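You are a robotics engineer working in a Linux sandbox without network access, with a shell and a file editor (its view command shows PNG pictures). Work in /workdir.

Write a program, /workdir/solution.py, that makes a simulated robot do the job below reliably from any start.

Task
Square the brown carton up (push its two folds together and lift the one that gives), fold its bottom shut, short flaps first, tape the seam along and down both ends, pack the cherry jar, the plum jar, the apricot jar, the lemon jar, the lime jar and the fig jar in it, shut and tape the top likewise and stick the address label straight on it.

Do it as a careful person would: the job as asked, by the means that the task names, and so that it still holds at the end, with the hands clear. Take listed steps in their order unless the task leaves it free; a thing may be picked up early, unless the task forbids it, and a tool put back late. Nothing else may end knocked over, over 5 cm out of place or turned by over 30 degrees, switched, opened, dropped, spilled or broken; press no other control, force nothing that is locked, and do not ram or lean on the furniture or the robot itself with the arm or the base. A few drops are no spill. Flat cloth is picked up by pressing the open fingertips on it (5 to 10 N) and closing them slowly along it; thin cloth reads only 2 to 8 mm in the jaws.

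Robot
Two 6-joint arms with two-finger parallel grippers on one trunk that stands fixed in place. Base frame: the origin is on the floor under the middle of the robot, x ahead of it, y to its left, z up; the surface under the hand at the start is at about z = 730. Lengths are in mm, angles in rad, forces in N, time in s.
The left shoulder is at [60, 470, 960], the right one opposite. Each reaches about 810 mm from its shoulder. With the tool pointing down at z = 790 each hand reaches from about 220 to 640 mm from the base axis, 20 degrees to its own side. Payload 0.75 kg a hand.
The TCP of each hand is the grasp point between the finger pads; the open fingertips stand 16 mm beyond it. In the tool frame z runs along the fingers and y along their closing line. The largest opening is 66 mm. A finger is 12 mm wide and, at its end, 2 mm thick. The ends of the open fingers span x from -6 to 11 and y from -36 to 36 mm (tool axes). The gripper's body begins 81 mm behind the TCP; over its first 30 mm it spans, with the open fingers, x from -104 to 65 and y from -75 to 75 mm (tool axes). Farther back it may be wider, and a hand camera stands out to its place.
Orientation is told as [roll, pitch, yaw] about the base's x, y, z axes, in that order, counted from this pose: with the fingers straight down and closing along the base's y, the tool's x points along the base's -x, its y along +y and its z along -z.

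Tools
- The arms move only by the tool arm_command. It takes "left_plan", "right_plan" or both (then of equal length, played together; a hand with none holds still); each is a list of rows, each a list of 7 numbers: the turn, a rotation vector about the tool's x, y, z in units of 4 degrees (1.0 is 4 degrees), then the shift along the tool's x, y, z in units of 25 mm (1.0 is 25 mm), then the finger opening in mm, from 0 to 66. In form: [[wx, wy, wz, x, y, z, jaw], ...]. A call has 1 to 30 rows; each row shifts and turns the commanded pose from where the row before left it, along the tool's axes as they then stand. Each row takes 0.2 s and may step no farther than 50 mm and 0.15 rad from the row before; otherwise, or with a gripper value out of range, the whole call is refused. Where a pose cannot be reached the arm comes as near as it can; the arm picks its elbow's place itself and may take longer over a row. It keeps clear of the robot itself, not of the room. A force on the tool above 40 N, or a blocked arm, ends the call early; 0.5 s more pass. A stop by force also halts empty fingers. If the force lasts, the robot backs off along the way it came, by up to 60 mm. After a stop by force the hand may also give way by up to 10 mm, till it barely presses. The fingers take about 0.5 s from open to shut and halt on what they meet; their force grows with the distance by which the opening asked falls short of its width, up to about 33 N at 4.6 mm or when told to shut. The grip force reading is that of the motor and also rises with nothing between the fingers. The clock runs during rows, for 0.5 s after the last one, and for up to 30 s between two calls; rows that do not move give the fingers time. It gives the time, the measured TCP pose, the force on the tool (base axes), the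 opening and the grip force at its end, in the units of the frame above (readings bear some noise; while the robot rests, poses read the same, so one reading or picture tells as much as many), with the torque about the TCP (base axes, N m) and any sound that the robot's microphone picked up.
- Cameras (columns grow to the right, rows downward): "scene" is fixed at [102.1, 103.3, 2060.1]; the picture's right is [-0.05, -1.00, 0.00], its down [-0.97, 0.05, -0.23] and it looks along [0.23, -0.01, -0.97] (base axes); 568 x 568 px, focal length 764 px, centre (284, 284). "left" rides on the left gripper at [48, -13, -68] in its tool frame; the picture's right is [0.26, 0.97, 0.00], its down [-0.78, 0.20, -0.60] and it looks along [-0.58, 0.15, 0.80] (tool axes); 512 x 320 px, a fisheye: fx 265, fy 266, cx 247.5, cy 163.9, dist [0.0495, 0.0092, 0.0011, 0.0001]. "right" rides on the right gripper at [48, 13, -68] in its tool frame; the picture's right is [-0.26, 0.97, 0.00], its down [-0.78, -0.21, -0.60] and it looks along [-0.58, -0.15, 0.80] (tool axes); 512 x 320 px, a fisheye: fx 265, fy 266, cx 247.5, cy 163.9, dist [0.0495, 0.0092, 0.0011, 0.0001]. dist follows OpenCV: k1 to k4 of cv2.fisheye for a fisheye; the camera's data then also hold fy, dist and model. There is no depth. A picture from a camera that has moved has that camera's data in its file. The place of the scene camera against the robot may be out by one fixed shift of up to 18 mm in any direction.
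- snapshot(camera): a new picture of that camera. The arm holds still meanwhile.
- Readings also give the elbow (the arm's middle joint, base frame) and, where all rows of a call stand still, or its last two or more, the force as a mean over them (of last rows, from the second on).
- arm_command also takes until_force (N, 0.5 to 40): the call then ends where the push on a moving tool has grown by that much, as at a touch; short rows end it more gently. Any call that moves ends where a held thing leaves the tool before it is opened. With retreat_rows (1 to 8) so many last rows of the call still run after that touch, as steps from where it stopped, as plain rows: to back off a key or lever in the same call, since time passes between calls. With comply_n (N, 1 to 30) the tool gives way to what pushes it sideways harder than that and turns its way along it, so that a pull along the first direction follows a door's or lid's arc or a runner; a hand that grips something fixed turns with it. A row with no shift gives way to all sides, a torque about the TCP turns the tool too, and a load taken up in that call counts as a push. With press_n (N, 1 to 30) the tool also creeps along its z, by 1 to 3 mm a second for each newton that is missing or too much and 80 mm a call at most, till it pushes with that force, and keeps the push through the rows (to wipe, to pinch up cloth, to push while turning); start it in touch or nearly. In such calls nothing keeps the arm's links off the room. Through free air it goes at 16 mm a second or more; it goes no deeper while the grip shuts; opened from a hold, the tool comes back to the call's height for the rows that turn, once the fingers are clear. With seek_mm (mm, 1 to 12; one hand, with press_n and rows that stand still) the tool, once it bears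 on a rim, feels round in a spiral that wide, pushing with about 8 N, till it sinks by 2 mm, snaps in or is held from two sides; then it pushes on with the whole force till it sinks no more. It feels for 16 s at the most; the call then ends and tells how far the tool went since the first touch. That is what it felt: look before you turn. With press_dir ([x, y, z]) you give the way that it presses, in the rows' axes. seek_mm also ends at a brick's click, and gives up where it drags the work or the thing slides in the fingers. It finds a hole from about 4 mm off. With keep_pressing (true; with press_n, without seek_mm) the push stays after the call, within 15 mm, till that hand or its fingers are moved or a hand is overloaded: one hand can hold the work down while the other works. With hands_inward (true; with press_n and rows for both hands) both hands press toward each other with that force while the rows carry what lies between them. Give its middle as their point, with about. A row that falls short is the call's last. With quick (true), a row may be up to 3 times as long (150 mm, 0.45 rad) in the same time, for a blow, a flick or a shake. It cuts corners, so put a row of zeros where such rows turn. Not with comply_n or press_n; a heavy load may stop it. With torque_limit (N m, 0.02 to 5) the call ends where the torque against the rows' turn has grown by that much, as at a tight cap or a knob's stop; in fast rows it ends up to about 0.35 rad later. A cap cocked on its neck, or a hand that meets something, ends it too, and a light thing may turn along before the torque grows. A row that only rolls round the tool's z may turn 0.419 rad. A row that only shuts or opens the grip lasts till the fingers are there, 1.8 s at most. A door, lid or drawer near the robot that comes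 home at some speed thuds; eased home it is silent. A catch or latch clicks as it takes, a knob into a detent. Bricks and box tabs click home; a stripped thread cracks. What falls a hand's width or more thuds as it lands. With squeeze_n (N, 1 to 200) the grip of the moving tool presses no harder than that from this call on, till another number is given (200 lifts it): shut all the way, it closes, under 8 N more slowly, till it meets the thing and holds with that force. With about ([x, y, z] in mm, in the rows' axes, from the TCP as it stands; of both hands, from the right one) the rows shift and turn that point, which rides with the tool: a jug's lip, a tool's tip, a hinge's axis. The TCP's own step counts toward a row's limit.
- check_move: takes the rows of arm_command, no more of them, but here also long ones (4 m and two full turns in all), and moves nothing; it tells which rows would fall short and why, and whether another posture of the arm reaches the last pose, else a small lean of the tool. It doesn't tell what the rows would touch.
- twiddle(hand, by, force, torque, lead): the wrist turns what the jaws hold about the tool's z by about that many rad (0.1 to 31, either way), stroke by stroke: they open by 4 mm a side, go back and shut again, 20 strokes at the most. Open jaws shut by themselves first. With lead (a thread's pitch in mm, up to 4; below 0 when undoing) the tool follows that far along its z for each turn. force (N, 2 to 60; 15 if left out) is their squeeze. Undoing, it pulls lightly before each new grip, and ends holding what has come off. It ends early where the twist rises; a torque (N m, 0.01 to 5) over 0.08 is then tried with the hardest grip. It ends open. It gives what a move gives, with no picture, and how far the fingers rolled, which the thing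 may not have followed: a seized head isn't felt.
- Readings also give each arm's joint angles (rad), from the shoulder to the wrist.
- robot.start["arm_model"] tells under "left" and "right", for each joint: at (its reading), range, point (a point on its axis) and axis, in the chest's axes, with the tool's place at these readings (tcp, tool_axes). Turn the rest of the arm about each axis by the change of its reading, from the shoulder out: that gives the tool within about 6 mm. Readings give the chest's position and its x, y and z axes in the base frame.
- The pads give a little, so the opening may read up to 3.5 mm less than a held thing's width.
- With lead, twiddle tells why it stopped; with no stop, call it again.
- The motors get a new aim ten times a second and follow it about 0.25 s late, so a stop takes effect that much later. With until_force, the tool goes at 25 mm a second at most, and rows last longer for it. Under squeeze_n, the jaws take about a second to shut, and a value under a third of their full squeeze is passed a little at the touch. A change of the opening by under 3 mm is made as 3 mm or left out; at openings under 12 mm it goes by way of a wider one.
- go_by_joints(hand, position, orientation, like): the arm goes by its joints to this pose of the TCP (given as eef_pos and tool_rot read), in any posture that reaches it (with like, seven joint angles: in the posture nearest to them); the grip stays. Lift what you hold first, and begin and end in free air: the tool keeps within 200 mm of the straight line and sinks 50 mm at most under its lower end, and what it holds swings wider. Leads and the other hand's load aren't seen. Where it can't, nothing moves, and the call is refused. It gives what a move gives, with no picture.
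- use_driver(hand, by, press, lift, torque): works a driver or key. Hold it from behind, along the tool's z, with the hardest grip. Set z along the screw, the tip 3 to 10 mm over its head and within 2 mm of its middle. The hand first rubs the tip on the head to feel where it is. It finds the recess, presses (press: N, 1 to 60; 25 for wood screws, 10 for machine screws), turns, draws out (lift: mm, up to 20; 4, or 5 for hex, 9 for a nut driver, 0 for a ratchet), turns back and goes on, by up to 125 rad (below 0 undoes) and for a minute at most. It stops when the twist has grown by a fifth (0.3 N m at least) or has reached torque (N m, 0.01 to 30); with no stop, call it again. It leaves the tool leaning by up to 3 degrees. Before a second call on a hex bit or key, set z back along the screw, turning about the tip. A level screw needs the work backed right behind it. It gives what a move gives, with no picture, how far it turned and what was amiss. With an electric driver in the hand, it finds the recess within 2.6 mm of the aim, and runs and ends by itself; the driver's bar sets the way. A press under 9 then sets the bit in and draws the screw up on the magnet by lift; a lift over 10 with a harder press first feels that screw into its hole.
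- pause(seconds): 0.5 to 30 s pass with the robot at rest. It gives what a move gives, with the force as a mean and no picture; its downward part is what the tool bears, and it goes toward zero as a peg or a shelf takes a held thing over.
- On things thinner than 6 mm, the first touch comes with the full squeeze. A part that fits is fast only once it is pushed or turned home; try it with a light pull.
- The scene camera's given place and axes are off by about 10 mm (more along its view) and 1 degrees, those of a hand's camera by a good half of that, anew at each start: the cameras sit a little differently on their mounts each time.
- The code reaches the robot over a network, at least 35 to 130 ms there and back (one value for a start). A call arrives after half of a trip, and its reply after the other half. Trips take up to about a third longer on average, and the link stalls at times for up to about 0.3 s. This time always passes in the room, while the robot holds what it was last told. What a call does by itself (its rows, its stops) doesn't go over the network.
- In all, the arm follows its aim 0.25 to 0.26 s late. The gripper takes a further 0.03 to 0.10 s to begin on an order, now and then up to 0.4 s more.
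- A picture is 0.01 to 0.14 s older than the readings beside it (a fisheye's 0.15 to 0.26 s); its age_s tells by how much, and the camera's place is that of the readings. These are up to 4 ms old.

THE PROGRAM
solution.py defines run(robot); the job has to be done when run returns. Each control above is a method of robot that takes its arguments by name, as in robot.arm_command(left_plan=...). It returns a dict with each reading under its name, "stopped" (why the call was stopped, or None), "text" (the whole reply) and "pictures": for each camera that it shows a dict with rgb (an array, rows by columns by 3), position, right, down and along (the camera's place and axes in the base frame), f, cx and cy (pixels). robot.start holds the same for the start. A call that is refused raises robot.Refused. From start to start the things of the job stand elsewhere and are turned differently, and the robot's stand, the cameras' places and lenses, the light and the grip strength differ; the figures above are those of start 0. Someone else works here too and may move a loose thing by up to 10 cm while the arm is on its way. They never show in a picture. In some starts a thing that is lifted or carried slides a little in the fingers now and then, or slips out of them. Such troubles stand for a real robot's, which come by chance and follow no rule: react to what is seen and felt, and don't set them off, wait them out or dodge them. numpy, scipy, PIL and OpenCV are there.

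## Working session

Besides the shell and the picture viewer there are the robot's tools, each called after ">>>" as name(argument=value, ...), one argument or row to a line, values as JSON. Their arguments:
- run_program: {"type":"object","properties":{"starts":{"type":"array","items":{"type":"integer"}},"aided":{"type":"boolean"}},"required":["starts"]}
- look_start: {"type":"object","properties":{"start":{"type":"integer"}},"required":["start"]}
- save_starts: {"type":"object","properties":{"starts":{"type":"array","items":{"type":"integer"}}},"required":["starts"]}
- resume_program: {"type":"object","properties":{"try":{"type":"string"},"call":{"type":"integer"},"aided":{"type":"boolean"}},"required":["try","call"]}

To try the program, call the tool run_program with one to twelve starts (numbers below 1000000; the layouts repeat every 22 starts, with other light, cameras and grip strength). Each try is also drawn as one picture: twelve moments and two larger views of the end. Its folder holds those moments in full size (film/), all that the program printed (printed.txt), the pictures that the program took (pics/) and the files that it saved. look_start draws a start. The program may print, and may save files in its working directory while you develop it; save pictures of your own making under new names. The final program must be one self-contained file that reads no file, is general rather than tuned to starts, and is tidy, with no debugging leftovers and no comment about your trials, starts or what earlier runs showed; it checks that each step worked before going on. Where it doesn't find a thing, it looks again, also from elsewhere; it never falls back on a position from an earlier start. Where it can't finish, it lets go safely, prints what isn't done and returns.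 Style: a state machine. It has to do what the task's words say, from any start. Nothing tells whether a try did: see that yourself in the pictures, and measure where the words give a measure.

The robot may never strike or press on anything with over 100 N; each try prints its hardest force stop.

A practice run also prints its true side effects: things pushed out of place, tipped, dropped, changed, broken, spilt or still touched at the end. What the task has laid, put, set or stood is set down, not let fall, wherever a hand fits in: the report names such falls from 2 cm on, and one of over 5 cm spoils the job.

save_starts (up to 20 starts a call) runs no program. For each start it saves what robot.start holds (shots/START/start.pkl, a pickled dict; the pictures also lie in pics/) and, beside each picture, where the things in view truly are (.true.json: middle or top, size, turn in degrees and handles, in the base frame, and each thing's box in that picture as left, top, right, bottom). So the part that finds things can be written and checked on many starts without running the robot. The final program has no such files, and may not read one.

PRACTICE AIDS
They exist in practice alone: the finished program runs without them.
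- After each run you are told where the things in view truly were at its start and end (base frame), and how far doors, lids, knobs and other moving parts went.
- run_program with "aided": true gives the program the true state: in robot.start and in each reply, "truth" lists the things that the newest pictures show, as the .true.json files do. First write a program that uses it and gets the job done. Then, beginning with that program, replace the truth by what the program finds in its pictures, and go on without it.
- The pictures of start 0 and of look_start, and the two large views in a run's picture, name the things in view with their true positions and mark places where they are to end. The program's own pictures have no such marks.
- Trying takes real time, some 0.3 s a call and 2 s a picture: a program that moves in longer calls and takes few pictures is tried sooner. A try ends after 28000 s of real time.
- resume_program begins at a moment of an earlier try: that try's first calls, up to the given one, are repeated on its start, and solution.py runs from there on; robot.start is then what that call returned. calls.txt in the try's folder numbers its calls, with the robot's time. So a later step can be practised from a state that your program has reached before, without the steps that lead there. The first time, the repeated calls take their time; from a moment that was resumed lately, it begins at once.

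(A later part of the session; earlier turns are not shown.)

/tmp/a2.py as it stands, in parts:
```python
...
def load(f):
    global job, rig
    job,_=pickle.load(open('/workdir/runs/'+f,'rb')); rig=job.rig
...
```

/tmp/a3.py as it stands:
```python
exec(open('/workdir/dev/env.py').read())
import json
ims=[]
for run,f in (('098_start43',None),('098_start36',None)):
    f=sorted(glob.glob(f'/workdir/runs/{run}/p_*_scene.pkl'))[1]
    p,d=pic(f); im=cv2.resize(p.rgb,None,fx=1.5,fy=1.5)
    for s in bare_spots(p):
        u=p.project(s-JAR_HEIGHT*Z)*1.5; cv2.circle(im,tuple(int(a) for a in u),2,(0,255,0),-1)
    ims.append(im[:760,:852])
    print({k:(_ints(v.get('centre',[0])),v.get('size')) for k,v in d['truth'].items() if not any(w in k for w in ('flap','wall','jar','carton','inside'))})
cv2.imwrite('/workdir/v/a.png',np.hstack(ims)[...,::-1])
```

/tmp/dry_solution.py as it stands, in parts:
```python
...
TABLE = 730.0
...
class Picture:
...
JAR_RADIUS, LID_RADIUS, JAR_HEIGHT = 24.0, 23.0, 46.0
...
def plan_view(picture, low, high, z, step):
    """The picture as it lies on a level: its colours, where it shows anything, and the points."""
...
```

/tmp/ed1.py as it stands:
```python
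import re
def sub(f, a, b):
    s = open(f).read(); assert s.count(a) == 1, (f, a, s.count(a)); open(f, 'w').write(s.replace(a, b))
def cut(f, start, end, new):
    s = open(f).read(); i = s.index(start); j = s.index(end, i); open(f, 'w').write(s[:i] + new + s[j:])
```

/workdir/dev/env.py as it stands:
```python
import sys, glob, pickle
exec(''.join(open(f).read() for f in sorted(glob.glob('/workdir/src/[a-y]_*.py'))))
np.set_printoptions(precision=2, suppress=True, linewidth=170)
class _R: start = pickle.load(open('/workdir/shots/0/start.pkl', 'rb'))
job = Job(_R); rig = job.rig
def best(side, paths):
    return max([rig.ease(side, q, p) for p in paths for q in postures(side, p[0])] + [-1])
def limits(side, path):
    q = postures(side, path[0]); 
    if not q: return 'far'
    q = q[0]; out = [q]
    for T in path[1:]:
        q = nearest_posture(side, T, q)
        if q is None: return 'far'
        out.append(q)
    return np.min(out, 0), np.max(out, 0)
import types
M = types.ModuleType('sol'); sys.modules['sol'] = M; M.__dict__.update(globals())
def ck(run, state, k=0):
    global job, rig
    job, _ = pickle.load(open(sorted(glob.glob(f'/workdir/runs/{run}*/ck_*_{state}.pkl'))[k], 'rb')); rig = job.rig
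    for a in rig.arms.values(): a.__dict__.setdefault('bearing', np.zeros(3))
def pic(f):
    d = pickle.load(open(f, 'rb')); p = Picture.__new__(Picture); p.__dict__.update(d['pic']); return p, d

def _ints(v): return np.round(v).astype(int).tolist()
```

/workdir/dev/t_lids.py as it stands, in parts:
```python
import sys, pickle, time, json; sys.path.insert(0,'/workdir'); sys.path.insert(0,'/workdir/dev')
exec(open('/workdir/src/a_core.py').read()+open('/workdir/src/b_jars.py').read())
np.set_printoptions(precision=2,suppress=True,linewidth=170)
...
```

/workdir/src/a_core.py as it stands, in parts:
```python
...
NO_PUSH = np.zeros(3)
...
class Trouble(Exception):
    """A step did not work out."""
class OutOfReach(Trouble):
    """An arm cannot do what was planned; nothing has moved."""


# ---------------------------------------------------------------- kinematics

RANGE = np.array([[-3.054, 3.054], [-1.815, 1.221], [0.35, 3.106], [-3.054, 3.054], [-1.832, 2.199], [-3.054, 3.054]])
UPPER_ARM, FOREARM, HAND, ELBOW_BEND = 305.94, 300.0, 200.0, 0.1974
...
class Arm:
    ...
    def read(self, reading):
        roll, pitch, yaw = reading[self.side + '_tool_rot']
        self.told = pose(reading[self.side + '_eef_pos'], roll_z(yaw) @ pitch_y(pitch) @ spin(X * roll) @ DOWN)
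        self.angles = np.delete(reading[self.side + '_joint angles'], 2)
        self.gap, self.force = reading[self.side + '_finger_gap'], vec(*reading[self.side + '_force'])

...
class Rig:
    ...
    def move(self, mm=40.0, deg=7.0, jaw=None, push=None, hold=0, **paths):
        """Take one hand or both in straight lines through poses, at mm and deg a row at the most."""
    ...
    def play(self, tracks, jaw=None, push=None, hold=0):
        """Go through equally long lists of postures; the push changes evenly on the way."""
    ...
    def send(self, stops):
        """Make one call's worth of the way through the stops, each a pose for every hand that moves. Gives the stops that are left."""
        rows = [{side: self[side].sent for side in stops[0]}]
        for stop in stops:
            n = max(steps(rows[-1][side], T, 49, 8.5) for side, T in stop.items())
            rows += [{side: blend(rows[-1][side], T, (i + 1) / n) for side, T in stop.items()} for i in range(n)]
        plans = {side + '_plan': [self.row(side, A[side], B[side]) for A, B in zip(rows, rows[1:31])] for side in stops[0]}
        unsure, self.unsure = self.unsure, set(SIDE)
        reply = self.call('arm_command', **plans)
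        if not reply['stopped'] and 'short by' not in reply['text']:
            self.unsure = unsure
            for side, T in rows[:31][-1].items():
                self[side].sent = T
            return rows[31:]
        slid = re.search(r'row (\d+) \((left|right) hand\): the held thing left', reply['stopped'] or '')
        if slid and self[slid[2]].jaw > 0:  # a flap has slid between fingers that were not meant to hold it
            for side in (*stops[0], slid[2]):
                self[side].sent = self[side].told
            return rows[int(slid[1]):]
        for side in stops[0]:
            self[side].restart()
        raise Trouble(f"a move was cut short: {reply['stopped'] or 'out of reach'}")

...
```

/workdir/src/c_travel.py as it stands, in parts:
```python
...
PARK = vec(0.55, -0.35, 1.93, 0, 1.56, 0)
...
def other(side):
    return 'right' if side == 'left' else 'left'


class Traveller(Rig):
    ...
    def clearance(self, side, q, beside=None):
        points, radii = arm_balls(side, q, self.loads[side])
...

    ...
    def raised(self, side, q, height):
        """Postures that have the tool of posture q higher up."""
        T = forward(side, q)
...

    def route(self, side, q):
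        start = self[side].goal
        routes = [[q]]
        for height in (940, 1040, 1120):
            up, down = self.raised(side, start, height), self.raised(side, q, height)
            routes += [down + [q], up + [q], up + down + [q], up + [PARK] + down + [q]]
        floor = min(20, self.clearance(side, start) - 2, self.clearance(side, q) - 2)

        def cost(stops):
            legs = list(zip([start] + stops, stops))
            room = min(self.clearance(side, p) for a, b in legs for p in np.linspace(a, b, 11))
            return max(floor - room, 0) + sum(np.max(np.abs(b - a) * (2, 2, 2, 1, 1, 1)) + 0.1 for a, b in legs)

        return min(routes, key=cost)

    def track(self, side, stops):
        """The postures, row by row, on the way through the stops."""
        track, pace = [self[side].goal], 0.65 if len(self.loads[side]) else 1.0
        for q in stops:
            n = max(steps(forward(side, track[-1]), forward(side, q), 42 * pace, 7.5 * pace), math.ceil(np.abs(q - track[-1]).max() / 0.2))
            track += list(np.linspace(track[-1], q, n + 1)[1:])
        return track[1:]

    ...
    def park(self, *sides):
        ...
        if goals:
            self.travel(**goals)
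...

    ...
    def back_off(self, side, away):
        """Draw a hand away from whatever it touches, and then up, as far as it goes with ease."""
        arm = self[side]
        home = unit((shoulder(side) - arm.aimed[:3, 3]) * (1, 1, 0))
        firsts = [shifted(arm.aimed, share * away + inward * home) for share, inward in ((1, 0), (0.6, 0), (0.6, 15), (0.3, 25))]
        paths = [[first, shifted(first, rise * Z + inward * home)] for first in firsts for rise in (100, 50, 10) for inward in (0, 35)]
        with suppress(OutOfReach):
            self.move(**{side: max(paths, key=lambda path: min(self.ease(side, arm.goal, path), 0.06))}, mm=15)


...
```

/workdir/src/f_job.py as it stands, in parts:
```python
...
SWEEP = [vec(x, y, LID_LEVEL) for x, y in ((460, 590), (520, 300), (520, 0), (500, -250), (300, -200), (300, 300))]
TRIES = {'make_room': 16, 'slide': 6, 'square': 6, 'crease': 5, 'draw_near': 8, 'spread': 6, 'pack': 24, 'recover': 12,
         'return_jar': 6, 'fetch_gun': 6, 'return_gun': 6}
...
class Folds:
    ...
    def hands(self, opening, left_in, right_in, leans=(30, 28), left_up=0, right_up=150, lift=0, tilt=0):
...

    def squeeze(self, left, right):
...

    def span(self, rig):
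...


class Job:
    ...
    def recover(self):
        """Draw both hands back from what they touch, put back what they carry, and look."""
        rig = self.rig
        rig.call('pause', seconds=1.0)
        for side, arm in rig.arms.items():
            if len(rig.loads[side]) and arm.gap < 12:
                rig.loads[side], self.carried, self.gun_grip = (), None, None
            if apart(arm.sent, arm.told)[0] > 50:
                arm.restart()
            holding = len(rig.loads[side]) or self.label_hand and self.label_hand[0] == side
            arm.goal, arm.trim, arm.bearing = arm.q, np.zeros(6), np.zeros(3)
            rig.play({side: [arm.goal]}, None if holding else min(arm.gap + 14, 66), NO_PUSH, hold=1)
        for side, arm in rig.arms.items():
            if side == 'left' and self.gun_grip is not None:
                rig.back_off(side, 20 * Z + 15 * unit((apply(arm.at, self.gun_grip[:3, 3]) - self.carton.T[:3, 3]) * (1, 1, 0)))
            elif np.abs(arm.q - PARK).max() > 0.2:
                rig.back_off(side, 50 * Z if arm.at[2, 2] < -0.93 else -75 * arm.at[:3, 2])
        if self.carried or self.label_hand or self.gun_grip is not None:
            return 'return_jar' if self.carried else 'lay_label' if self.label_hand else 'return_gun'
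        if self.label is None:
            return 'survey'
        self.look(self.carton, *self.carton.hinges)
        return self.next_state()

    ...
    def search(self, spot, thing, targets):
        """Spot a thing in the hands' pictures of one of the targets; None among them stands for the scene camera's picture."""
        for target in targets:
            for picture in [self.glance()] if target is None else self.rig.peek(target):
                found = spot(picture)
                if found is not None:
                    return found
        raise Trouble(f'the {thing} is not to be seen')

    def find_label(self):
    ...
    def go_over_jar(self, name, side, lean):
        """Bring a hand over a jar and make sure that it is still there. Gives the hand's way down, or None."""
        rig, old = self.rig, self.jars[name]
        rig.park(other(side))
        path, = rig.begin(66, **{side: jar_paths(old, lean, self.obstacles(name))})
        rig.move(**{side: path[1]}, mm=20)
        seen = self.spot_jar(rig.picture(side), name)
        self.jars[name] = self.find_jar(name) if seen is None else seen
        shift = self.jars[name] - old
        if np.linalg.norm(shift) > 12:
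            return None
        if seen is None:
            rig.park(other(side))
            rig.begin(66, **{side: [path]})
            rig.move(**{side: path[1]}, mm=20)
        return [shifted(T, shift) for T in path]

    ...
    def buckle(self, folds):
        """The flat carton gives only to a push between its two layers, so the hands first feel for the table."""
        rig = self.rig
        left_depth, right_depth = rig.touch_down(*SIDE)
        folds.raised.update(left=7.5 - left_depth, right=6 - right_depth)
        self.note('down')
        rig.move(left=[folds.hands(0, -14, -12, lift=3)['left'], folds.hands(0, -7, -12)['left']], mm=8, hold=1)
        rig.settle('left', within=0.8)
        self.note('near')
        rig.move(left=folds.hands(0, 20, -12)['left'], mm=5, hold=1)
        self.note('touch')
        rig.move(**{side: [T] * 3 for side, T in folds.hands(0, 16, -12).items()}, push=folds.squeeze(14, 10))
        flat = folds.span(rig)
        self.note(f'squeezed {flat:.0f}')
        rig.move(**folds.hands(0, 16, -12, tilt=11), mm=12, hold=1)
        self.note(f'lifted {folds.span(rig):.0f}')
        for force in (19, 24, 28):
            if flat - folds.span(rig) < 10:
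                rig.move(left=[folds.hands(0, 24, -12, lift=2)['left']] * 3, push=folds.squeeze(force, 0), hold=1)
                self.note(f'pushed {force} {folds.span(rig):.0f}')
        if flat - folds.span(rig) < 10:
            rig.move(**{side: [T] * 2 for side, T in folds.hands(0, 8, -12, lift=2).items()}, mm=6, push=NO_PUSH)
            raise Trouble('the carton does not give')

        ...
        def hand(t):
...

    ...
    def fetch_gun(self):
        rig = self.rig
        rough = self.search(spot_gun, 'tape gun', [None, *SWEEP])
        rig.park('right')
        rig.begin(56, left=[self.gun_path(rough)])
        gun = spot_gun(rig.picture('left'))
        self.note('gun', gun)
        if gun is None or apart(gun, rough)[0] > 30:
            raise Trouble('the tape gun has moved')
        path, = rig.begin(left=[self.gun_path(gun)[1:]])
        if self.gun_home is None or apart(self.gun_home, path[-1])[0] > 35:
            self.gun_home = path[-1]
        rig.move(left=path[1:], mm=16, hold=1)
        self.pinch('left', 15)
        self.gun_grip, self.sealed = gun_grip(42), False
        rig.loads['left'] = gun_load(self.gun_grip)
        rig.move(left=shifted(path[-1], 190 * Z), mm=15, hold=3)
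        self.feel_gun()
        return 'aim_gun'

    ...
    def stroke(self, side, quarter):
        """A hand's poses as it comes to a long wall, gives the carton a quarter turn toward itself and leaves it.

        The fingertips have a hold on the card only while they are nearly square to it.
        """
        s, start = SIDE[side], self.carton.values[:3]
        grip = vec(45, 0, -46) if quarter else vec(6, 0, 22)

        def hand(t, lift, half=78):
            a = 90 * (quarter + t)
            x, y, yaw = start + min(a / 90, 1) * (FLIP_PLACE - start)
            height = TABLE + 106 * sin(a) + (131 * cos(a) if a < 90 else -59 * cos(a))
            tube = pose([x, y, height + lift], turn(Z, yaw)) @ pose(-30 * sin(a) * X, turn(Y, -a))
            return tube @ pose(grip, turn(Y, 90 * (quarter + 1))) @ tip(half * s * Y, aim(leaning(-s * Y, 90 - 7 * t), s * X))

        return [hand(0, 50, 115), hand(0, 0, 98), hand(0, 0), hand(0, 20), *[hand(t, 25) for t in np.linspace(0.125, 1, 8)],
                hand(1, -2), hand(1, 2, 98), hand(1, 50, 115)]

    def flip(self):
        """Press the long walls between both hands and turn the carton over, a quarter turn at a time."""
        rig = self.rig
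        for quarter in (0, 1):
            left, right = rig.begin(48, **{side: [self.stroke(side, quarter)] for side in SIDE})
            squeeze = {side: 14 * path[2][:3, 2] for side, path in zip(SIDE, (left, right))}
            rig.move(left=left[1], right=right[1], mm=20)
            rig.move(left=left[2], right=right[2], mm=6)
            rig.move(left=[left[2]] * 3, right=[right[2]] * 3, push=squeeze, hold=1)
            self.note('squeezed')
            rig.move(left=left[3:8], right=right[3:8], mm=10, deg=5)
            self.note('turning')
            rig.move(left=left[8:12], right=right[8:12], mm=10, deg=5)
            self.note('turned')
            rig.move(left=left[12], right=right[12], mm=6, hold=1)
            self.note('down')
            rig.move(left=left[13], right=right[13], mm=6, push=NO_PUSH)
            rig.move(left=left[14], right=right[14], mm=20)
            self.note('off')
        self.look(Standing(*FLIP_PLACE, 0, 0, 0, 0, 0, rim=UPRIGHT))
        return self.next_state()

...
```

```bash
cd /workdir; cp -r src /tmp/src_098; cat > /tmp/e1.py <<'EOF'
exec(open('/tmp/ed1.py').read())
A,T,J='src/a_core.py','src/c_travel.py','src/f_job.py'
sub(A,'''    """An arm cannot do what was planned; nothing has moved."""
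''','''    """An arm cannot do what was planned; nothing has moved."""


class Stopped(Trouble):
    """A move was cut short."""
''')
sub(A,'''raise Trouble(f"a move was cut short''','''raise Stopped(f"a move was cut short''')
sub(T,"with suppress(OutOfReach):","with suppress(OutOfReach, Stopped):")
cut(T,"        for height in (940, 1040, 1120):","    def track(",'''        for height in (940, 990, 1040, 1120):
            up, down = self.raised(side, start, height), self.raised(side, q, height)
            routes += [down + [q], up + [q], up + down + [q], up + [PARK] + down + [q]]

        def cost(a, b):
            intrusion = np.mean([max(20 - self.clearance(side, p), 0) ** 2 for p in np.linspace(a, b, 11)])
            return np.max(np.abs(b - a) * (2, 2, 2, 1, 1, 1)) * (1 + intrusion / 15) + 0.1

        return min(routes, key=lambda stops: sum(map(cost, [start] + stops, stops)))

''')
sub(J,'''            rig.play({side: [arm.goal]}, None if holding else min(arm.gap + 14, 66), NO_PUSH, hold=1)
''','''            with suppress(Stopped):
                rig.play({side: [arm.goal]}, None if holding else min(arm.gap + 14, 66), NO_PUSH, hold=1)
''')
sub(J,'''                if found is not None:
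                    return found
''','''                if found is not None:
                    self.rig.park()
                    return found
''')
sub(J,'''        if seen is None:
            rig.park(other(side))
''','''        if seen is None:
''')
sub(J,'''[None, *SWEEP])
        rig.park('right')
''','''[None, *SWEEP])
''')
sub(J,"hand(1, -2), hand(1, 2, 98)","hand(1, 0 if quarter else 2), hand(1, 2, 98)")
sub(J,'''            rig.move(left=left[12], right=right[12], mm=6, hold=1)
''','''            with suppress(Stopped):
                rig.move(left=left[12], right=right[12], mm=6, push={side: force / 3 for side, force in squeeze.items()}, hold=1)
''')
sub(J,"'slide': 6, 'square': 6,","'slide': 8, 'square': 8,")
sub(J,'''        for force in (19, 24, 28):
            if flat - folds.span(rig) < 10:
                rig.move(left=[folds.hands(0, 24, -12, lift=2)['left']] * 3''','''        for force, lift in ((19, 2.5), (22, 4.5), (25, 6.5)):
            if flat - folds.span(rig) < 10:
                rig.move(left=[folds.hands(0, 24, -12, lift=lift)['left']] * 3''')
EOF
python3 /tmp/e1.py; timeout 200 python3 /tmp/a2.py; grep -h "pushed\|lifted [0-9]\|squeezed [0-9]" runs/098*/log.txt | cut -c1-130
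```

```text
[348, 6, 44, 1, -49, -41, -44, -40] {'lemon': [310, -215], 'lime': [550, 100], 'fig': [536, -47]} [645, -77, 805]
lemon ('right', (64, -33, 7, 136, -14))
to jar 2 ['173(p3b1)', '155(p3b1)', '136(p3b1)', '119(p3b1)', '101(p3b1)', '82(p4b1)', '62(p4b1)', '43(p4b1)', '28(p4b3)', '16(p4b3)']
down ['19(p4b3)', '23(p4b3)', '17(p4b5)', '12(p4b5)', '10(p4b5)', '13(p4b5)', '16(p4b5)', '20(p4b5)', '25(p4b5)'] hand x [-0.84  0.49  0.24]
3 -10.377457661832182 5.371946329553396 ['19(p4b3)', '28(p4b1)', '37(p4b1)', '55(p4b11)', '74(p4b11)', '68(p4b11)', '62(p4b11)', '57(p4b11)', '52(p4b11)', '49(p4b11)', '46(p4b11)', '44(p4b11)', '43(p4b11)', '43(p4b11)', '43(p4b11)', '43(p4b11)', '43(p4b11)', '43(p4b11)', '43(p4b11)', '44(p4b11)', '44(p4b11)', '45(p4b11)', '46(p4b11)', '47(p4b11)', '49(p4b11)', '50(p4b11)', '52(p4b11)', '55(p4b11)', '58(p4b11)', '61(p4b11)', '64(p4b11)', '67(p4b11)', '71(p4b11)', '76(p4b11)', '80(p4b11)', '85(p4b11)', '73(p4b11)', '61(p4b11)']
[[321, -221, 864], [321, -221, 990], [415, 27, 990], [415, 27, 953]]
[355, 7, 46, 1, -47, -41, -44, -56] {'lime': [550, 100], 'fig': [536, -47]} [645, -77, 805]
  [137] squeezed 358 L e[2,4,-1] 0d F[3,13,1] g0 R e[2,2,0] 0d F[0,-8,-4] g10 L[407,199,-12,2] t[0.01,1.0,0.0]
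  [139] lifted 358 L e[0,1,-1] 0d F[2,9,0] g0 R e[1,-1,1] 0d F[-3,-9,-3] g11 L[406,199,-12,2] t[-0.18,0.98,0.0]
  [140] pushed 19 346 L e[-2,-3,-2] 1d F[9,12,-4] g0 R e[2,0,5] 0d F[-3,-12,1] g10 L[402,185,-12,31] t[0.01,1.0,0.01]
  [128] squeezed 358 L e[2,5,-1] 1d F[6,12,1] g0 R e[1,2,-1] 0d F[-2,-11,-2] g10 L[412,200,-12,2] t[0.01,1.0,0.0]
  [130] lifted 358 L e[0,2,-1] 0d F[3,10,-1] g0 R e[0,0,1] 0d F[-2,-10,-3] g10 L[411,199,-12,2] t[-0.18,0.98,-0.01]
  [131] pushed 19 346 L e[-2,-2,-2] 0d F[8,13,-7] g0 R e[1,0,4] 0d F[-4,-12,1] g10 L[407,185,-12,31] t[0.01,1.0,0.0]
  [174] squeezed 337 L e[-2,-10,3] 1d F[2,0,0] g0 R e[0,9,7] 1d F[0,-1,-3] g12 L[415,203,-13,2] t[0.01,1.0,0.01]
  [176] lifted 337 L e[-2,-10,2] 1d F[3,0,1] g0 R e[1,9,8] 1d F[-2,-1,-4] g12 L[415,203,-13,2] t[0.01,1.0,0.01]
  [178] pushed 19 320 L e[-6,-19,2] 1d F[6,-1,-4] g0 R e[2,9,8] 1d F[0,-1,-4] g12 L[415,203,-13,2] t[0.01,1.0,0.0]
  [223] squeezed 358 L e[3,3,0] 1d F[6,11,1] g0 R e[0,2,0] 1d F[0,-6,-4] g8 L[412,192,-14,2] t[-0.0,1.0,0.0]
  [225] lifted 359 L e[3,2,0] 1d F[6,10,0] g0 R e[0,0,1] 0d F[-2,-10,-2] g9 L[413,194,-13,2] t[-0.2,0.98,0.0]
  [226] pushed 19 358 L e[5,7,-3] 1d F[9,19,-3] g0 R e[0,-2,1] 1d F[-4,-17,0] g8 L[413,192,-14,2] t[-0.2,0.98,0.0]
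  [228] pushed 24 358 L e[5,6,-3] 1d F[11,22,-3] g0 R e[2,-2,1] 1d F[-4,-18,0] g7 L[413,191,-13,2] t[-0.2,0.98,0.0]
  [229] pushed 28 358 L e[4,6,-2] 1d F[9,24,-4] g0 R e[2,-3,1] 1d F[-4,-20,2] g7 L[413,190,-13,2] t[-0.2,0.98,0.0]
  [309] squeezed 358 L e[0,4,1] 0d F[5,11,0] g0 R e[1,2,0] 0d F[-2,-8,0] g12 L[408,194,-12,2] t[0.01,1.0,0.0]
  [311] lifted 359 L e[0,3,1] 1d F[4,9,-2] g0 R e[2,-1,-2] 0d F[-3,-10,-2] g12 L[408,194,-11,2] t[-0.17,0.99,0.01]
  [312] pushed 19 347 L e[-2,0,0] 0d F[4,13,-2] g0 R e[2,0,2] 0d F[-3,-13,2] g12 L[405,181,-11,30] t[0.01,1.0,0.0]
  [205] squeezed 357 L e[1,5,-1] 1d F[5,13,1] g0 R e[1,4,0] 1d F[1,-10,-4] g9 L[404,203,-12,2] t[0.01,1.0,0.0]
  [207] lifted 358 L e[0,3,-1] 1d F[5,12,0] g0 R e[1,2,2] 0d F[-3,-11,-2] g10 L[404,204,-12,2] t[-0.19,0.98,0.0]
  [208] pushed 19 345 L e[-1,-1,-2] 1d F[7,13,-6] g0 R e[1,3,6] 1d F[-3,-12,1] g10 L[401,189,-12,32] t[0.01,1.0,0.0]
  [161] squeezed 338 L e[-5,-9,-2] 1d F[3,1,-2] g0 R e[1,8,7] 1d F[2,1,-3] g12 L[408,211,-13,2] t[0.01,1.0,0.0]
  [163] lifted 338 L e[-5,-9,-2] 1d F[4,0,-1] g0 R e[0,7,6] 1d F[0,0,-4] g12 L[408,211,-13,2] t[0.01,1.0,0.0]
  [164] pushed 19 321 L e[-6,-17,1] 1d F[7,-1,-3] g0 R e[0,7,7] 1d F[0,1,-4] g12 L[408,211,-13,2] t[0.01,1.0,0.0]
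  [208] squeezed 358 L e[0,3,-2] 1d F[5,11,-1] g0 R e[4,0,0] 0d F[0,-7,-4] g8 L[406,202,-13,2] t[-0.01,1.0,-0.0]
  [210] lifted 359 L e[0,2,-2] 0d F[5,10,0] g0 R e[0,1,4] 1d F[-2,-10,-2] g8 L[405,204,-14,2] t[-0.21,0.98,0.01]
  [211] pushed 19 358 L e[1,8,-4] 1d F[9,19,-4] g0 R e[1,-1,4] 0d F[-2,-17,0] g6 L[405,201,-13,2] t[-0.21,0.98,0.0]
  [212] pushed 24 358 L e[0,7,-4] 1d F[12,23,-2] g0 R e[2,-2,5] 0d F[-3,-20,2] g6 L[405,200,-13,2] t[-0.21,0.98,-0.0]
  [214] pushed 28 358 L e[-1,6,-4] 1d F[7,25,-4] g0 R e[3,-3,5] 0d F[-3,-20,2] g6 L[405,200,-13,2] t[-0.21,0.98,-0.0]
  [251] squeezed 358 L e[1,4,-1] 1d F[5,12,0] g0 R e[0,2,0] 0d F[-1,-8,-3] g12 L[404,205,-13,2] t[0.0,1.0,0.01]
  [253] lifted 359 L e[0,2,-1] 0d F[4,10,0] g0 R e[0,0,0] 0d F[-2,-11,-3] g12 L[404,205,-13,3] t[-0.18,0.98,0.01]
  [254] pushed 19 347 L e[-2,-1,-2] 0d F[9,12,-3] g0 R e[0,1,4] 0d F[-2,-10,2] g12 L[400,191,-13,31] t[0.01,1.0,0.01]
  [159] squeezed 359 L e[2,4,-2] 1d F[8,13,2] g0 R e[4,1,0] 0d F[1,-8,-6] g10 L[403,200,-12,2] t[0.01,1.0,0.0]
  [161] lifted 359 L e[2,3,-1] 1d F[6,13,2] g0 R e[2,1,3] 0d F[-4,-11,-2] g10 L[402,201,-12,2] t[-0.19,0.98,0.0]
  [163] pushed 19 346 L e[-2,-2,-2] 0d F[8,14,-6] g0 R e[2,2,7] 1d F[-3,-13,2] g10 L[397,187,-11,32] t[0.01,1.0,0.0]
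  [127] squeezed 357 L e[3,2,-1] 1d F[3,9,0] g0 R e[2,2,0] 0d F[1,-8,-5] g10 L[403,199,-10,2] t[0.01,1.0,0.0]
  [129] lifted 357 L e[3,2,-1] 1d F[4,11,-2] g0 R e[4,1,4] 0d F[-2,-10,-2] g10 L[404,202,-10,2] t[-0.19,0.98,-0.0]
  [130] pushed 19 356 L e[4,6,-3] 1d F[12,19,-5] g0 R e[4,-1,4] 1d F[-2,-15,0] g9 L[404,198,-9,2] t[-0.19,0.98,0.0]
  [132] pushed 24 356 L e[4,5,-3] 1d F[8,22,-6] g0 R e[4,-2,4] 1d F[-2,-18,1] g8 L[404,197,-9,2] t[-0.19,0.98,0.01]
  [133] pushed 28 356 L e[4,5,-3] 1d F[10,25,-6] g0 R e[5,-3,4] 1d F[-3,-19,2] g8 L[404,196,-9,2] t[-0.19,0.98,0.01]
  [188] squeezed 357 L e[0,3,-1] 1d F[4,10,0] g0 R e[3,2,-1] 0d F[2,-6,-2] g8 L[407,195,-11,2] t[0.01,1.0,0.0]
  [190] lifted 357 L e[-1,1,-1] 0d F[4,9,-2] g0 R e[2,1,2] 0d F[-2,-9,-2] g8 L[406,196,-11,2] t[-0.19,0.98,-0.0]
  [191] pushed 19 344 L e[-4,-4,-3] 1d F[7,11,-6] g0 R e[3,1,6] 0d F[-3,-10,0] g8 L[402,180,-11,32] t[0.01,1.0,0.0]
  [181] squeezed 359 L e[-1,3,-1] 1d F[2,11,0] g0 R e[-1,1,0] 0d F[-2,-9,-4] g11 L[404,198,-12,2] t[0.01,1.0,0.0]
  [183] lifted 358 L e[-1,2,-1] 1d F[2,11,1] g0 R e[-1,1,1] 0d F[-3,-11,-2] g11 L[405,200,-12,2] t[-0.18,0.98,0.0]
  [184] pushed 19 345 L e[-3,-1,-2] 1d F[10,11,-5] g0 R e[0,2,4] 0d F[-4,-12,1] g11 L[400,186,-12,31] t[0.01,1.0,0.0]
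  [251] squeezed 358 L e[-3,4,0] 1d F[5,8,0] g0 R e[1,1,0] 0d F[-2,-9,-3] g10 L[409,202,-12,2] t[0.01,1.0,0.0]
  [253] lifted 358 L e[-3,3,0] 0d F[3,8,0] g0 R e[0,0,-2] 0d F[-2,-10,-2] g11 L[409,204,-12,2] t[-0.17,0.98,-0.0]
  [255] pushed 19 347 L e[-5,-1,-2] 1d F[3,12,0] g0 R e[1,0,1] 1d F[-2,-11,0] g10 L[405,190,-11,30] t[0.01,1.0,0.0]
  [184] squeezed 358 L e[0,3,-1] 0d F[6,11,-3] g0 R e[4,0,0] 0d F[-2,-10,-1] g10 L[403,199,-12,2] t[0.01,1.0,0.0]
  [186] lifted 359 L e[-1,2,-1] 0d F[4,10,-4] g0 R e[2,-1,0] 0d F[-4,-12,-2] g11 L[403,200,-13,2] t[-0.18,0.98,0.0]
  [188] pushed 19 346 L e[-4,-2,-3] 1d F[7,13,-5] g0 R e[2,0,4] 0d F[-4,-12,1] g10 L[398,186,-12,31] t[0.01,1.0,0.0]
  [192] squeezed 357 L e[1,3,-1] 1d F[4,10,0] g0 R e[-1,2,0] 0d F[2,-4,-5] g11 L[407,203,-15,2] t[0.01,1.0,0.0]
  [194] lifted 358 L e[0,1,-1] 0d F[4,9,0] g0 R e[0,0,2] 1d F[-1,-9,-3] g11 L[407,204,-15,2] t[-0.18,0.98,-0.0]
  [196] pushed 19 345 L e[-3,-3,-1] 0d F[8,10,-5] g0 R e[0,1,5] 1d F[-2,-10,0] g11 L[402,190,-14,32] t[0.02,1.0,0.0]Traceback (most recent call last):
  File "/tmp/a2.py", line 10, in <module>
    side,slot=way; print(name,way)
    ^^^^^^^^^
TypeError: cannot unpack non-iterable NoneType object
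```

```bash
cd /workdir; timeout 100 python3 /tmp/a3.py
```

```text
{'address label': ([639, 68, 805], [76.0, 114.0, 0.0]), 'thyme name plate': ([330, -360, 754], [44.0, 4.0, 36.0]), 'chives name plate': ([330, -285, 754], [44.0, 4.0, 36.0]), 'label rack': ([330, -360, 738], [220.0, 40.0, 16.0]), 'growing cup': ([345, -185, 752], [51.0, 51.0, 44.0]), 'planter trough': ([446, -390, 761], [280.0, 104.0, 62.0])}
{'address label': ([640, -84, 805], [76.0, 114.0, 0.0]), 'growing cup': ([385, -285, 752], [51.0, 51.0, 44.0]), 'label rack': ([280, -460, 738], [220.0, 40.0, 16.0])}
```

View /workdir/v/a.png

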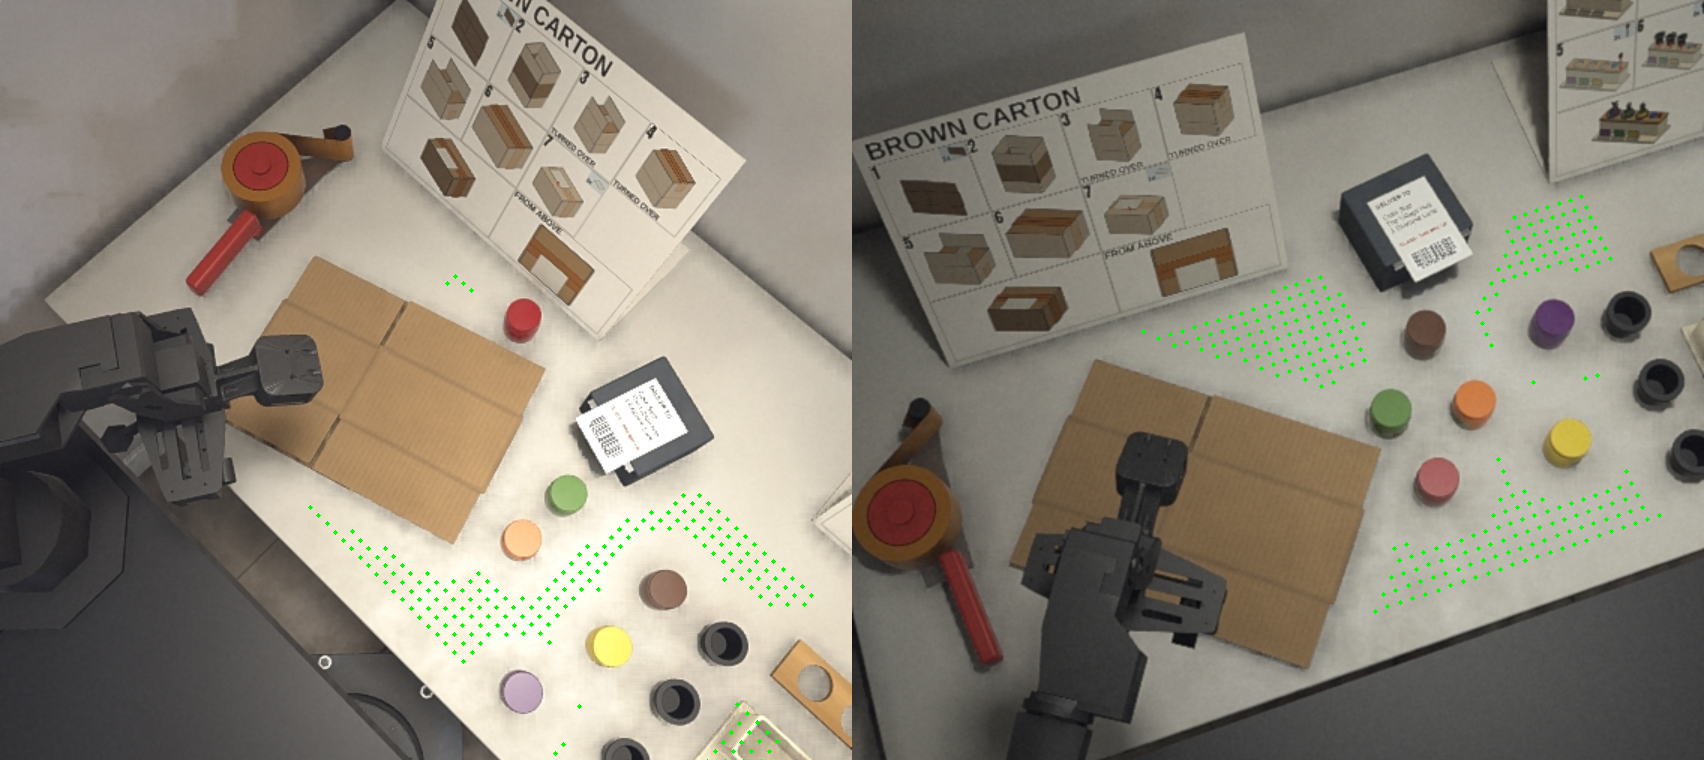

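```bash
cd /workdir; cat > /tmp/b1.py <<'EOF'
exec(open('/workdir/dev/env.py').read())
import json
def spots(picture,th):
    colours, shown, points = plan_view(picture, (190, -350), (700, 430), TABLE, 5.0)
    light=colours.mean(2)
    edges = cv2.morphologyEx(np.log(light+0.1), cv2.MORPH_GRADIENT, np.ones((2, 2)))
    bare = shown & (colours.min(2) > 0.5) & (np.ptp(colours, axis=2) < 0.14) & (edges<th)
    room = cv2.distanceTransform(np.pad(bare, 1).astype(np.uint8), cv2.DIST_L2, 5)[1:-1, 1:-1] * 5
    return points[::3, ::3][room[::3, ::3] > 44] + JAR_HEIGHT * Z
for st in [*range(22),*range(100,120)]:
    s=pickle.load(open(f'/workdir/shots/{st}/start.pkl','rb')); p=Picture('scene',s['pictures']['scene'])
    o=[]
    for th in (9,0.2,0.14,0.1,0.07):
        S=spots(p,th); o.append((len(S),int(((S[:,1]<-255)&(S[:,0]>370)&(S[:,0]<520)).sum()) if st%22==21 else '' ))
    print(st,st%22,' '.join(f'{a}/{b}' for a,b in o))
EOF
timeout 200 python3 /tmp/b1.py
```

```text
0 0 83/ 43/ 40/ 20/ 7/
1 1 110/ 34/ 28/ 28/ 19/
2 2 169/ 144/ 141/ 126/ 101/
3 3 139/ 85/ 82/ 75/ 51/
4 4 133/ 92/ 86/ 74/ 55/
5 5 84/ 56/ 50/ 45/ 28/
6 6 57/ 19/ 18/ 16/ 10/
7 7 133/ 76/ 73/ 70/ 50/
8 8 138/ 80/ 72/ 43/ 8/
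9 9 100/ 59/ 45/ 28/ 23/
10 10 75/ 50/ 45/ 26/ 15/
11 11 160/ 130/ 126/ 114/ 106/
12 12 86/ 74/ 69/ 15/ 1/
13 13 77/ 54/ 51/ 45/ 33/
14 14 39/ 13/ 11/ 10/ 6/
15 15 60/ 45/ 35/ 16/ 8/
16 16 145/ 78/ 54/ 40/ 14/
17 17 103/ 62/ 53/ 48/ 35/
18 18 77/ 57/ 49/ 27/ 10/
19 19 92/ 77/ 77/ 67/ 53/
20 20 191/ 125/ 111/ 84/ 74/
21 21 187/0 141/0 131/0 102/0 90/0
100 12 223/ 145/ 141/ 106/ 64/
101 13 57/ 30/ 22/ 18/ 4/
102 14 150/ 89/ 81/ 57/ 40/
103 15 94/ 53/ 46/ 34/ 10/
104 16 77/ 34/ 29/ 16/ 10/
105 17 82/ 61/ 53/ 30/ 20/
106 18 161/ 122/ 116/ 79/ 57/
107 19 111/ 94/ 83/ 72/ 55/
108 20 38/ 20/ 10/ 1/ 0/
109 21 150/0 114/0 108/0 94/0 76/0
110 0 163/ 96/ 78/ 58/ 43/
111 1 102/ 30/ 20/ 19/ 7/
112 2 132/ 116/ 111/ 107/ 89/
113 3 163/ 118/ 103/ 48/ 27/
114 4 86/ 62/ 48/ 45/ 40/
115 5 148/ 92/ 66/ 40/ 17/
116 6 214/ 140/ 132/ 124/ 93/
117 7 112/ 65/ 54/ 41/ 28/
118 8 111/ 72/ 67/ 39/ 12/
119 9 67/ 38/ 34/ 20/ 6/
```

```bash
cd /workdir; cat > /tmp/b2.py <<'EOF'
exec(open('/workdir/dev/env.py').read())
ims=[]
def spots(picture,th,r):
    colours, shown, points = plan_view(picture, (190, -350), (700, 430), TABLE, 5.0)
    edges = cv2.morphologyEx(np.log(colours.mean(2)+0.1), cv2.MORPH_GRADIENT, np.ones((2, 2)))
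    bare = shown & (colours.min(2) > 0.5) & (np.ptp(colours, axis=2) < 0.14)
    room,even = [cv2.distanceTransform(np.pad(m, 1).astype(np.uint8), cv2.DIST_L2, 5)[1:-1, 1:-1] * 5 for m in (bare,edges<th)]
    return points[::3, ::3][((room > 44)&(even>r))[::3, ::3]] + JAR_HEIGHT * Z, colours, edges
fs=[sorted(glob.glob(f'/workdir/runs/{run}/p_*_scene.pkl'))[1] for run in ('098_start43','098_start36','098_start33')]
ps=[pic(f)[0] for f in fs]+[Picture('scene',pickle.load(open(f'/workdir/shots/{st}/start.pkl','rb'))['pictures']['scene']) for st in (108,21,109)]
for p in ps:
    S0,c,e=spots(p,9,0); S,_,_=spots(p,0.12,30)
    im=np.hstack([np.clip(c*200,0,255),np.dstack([np.clip(e*1000,0,255)]*3)]).astype(np.uint8); im=cv2.resize(im,None,fx=2.7,fy=2.7,interpolation=cv2.INTER_NEAREST)
    for SS,col in ((S0,(255,0,0)),(S,(0,255,0))):
        for s in SS: cv2.circle(im,(int((s[1]+350)/5*2.7),int((s[0]-190)/5*2.7)),2,col,-1)
    ims.append(im); print(len(S0),len(S))
cv2.imwrite('/workdir/v/a.png',np.vstack([np.hstack(ims[i:i+2]) for i in (0,2,4)])[...,::-1])
EOF
timeout 100 python3 /tmp/b2.py
```

```text
199 177
265 259
174 174
38 31
187 181
150 143
```

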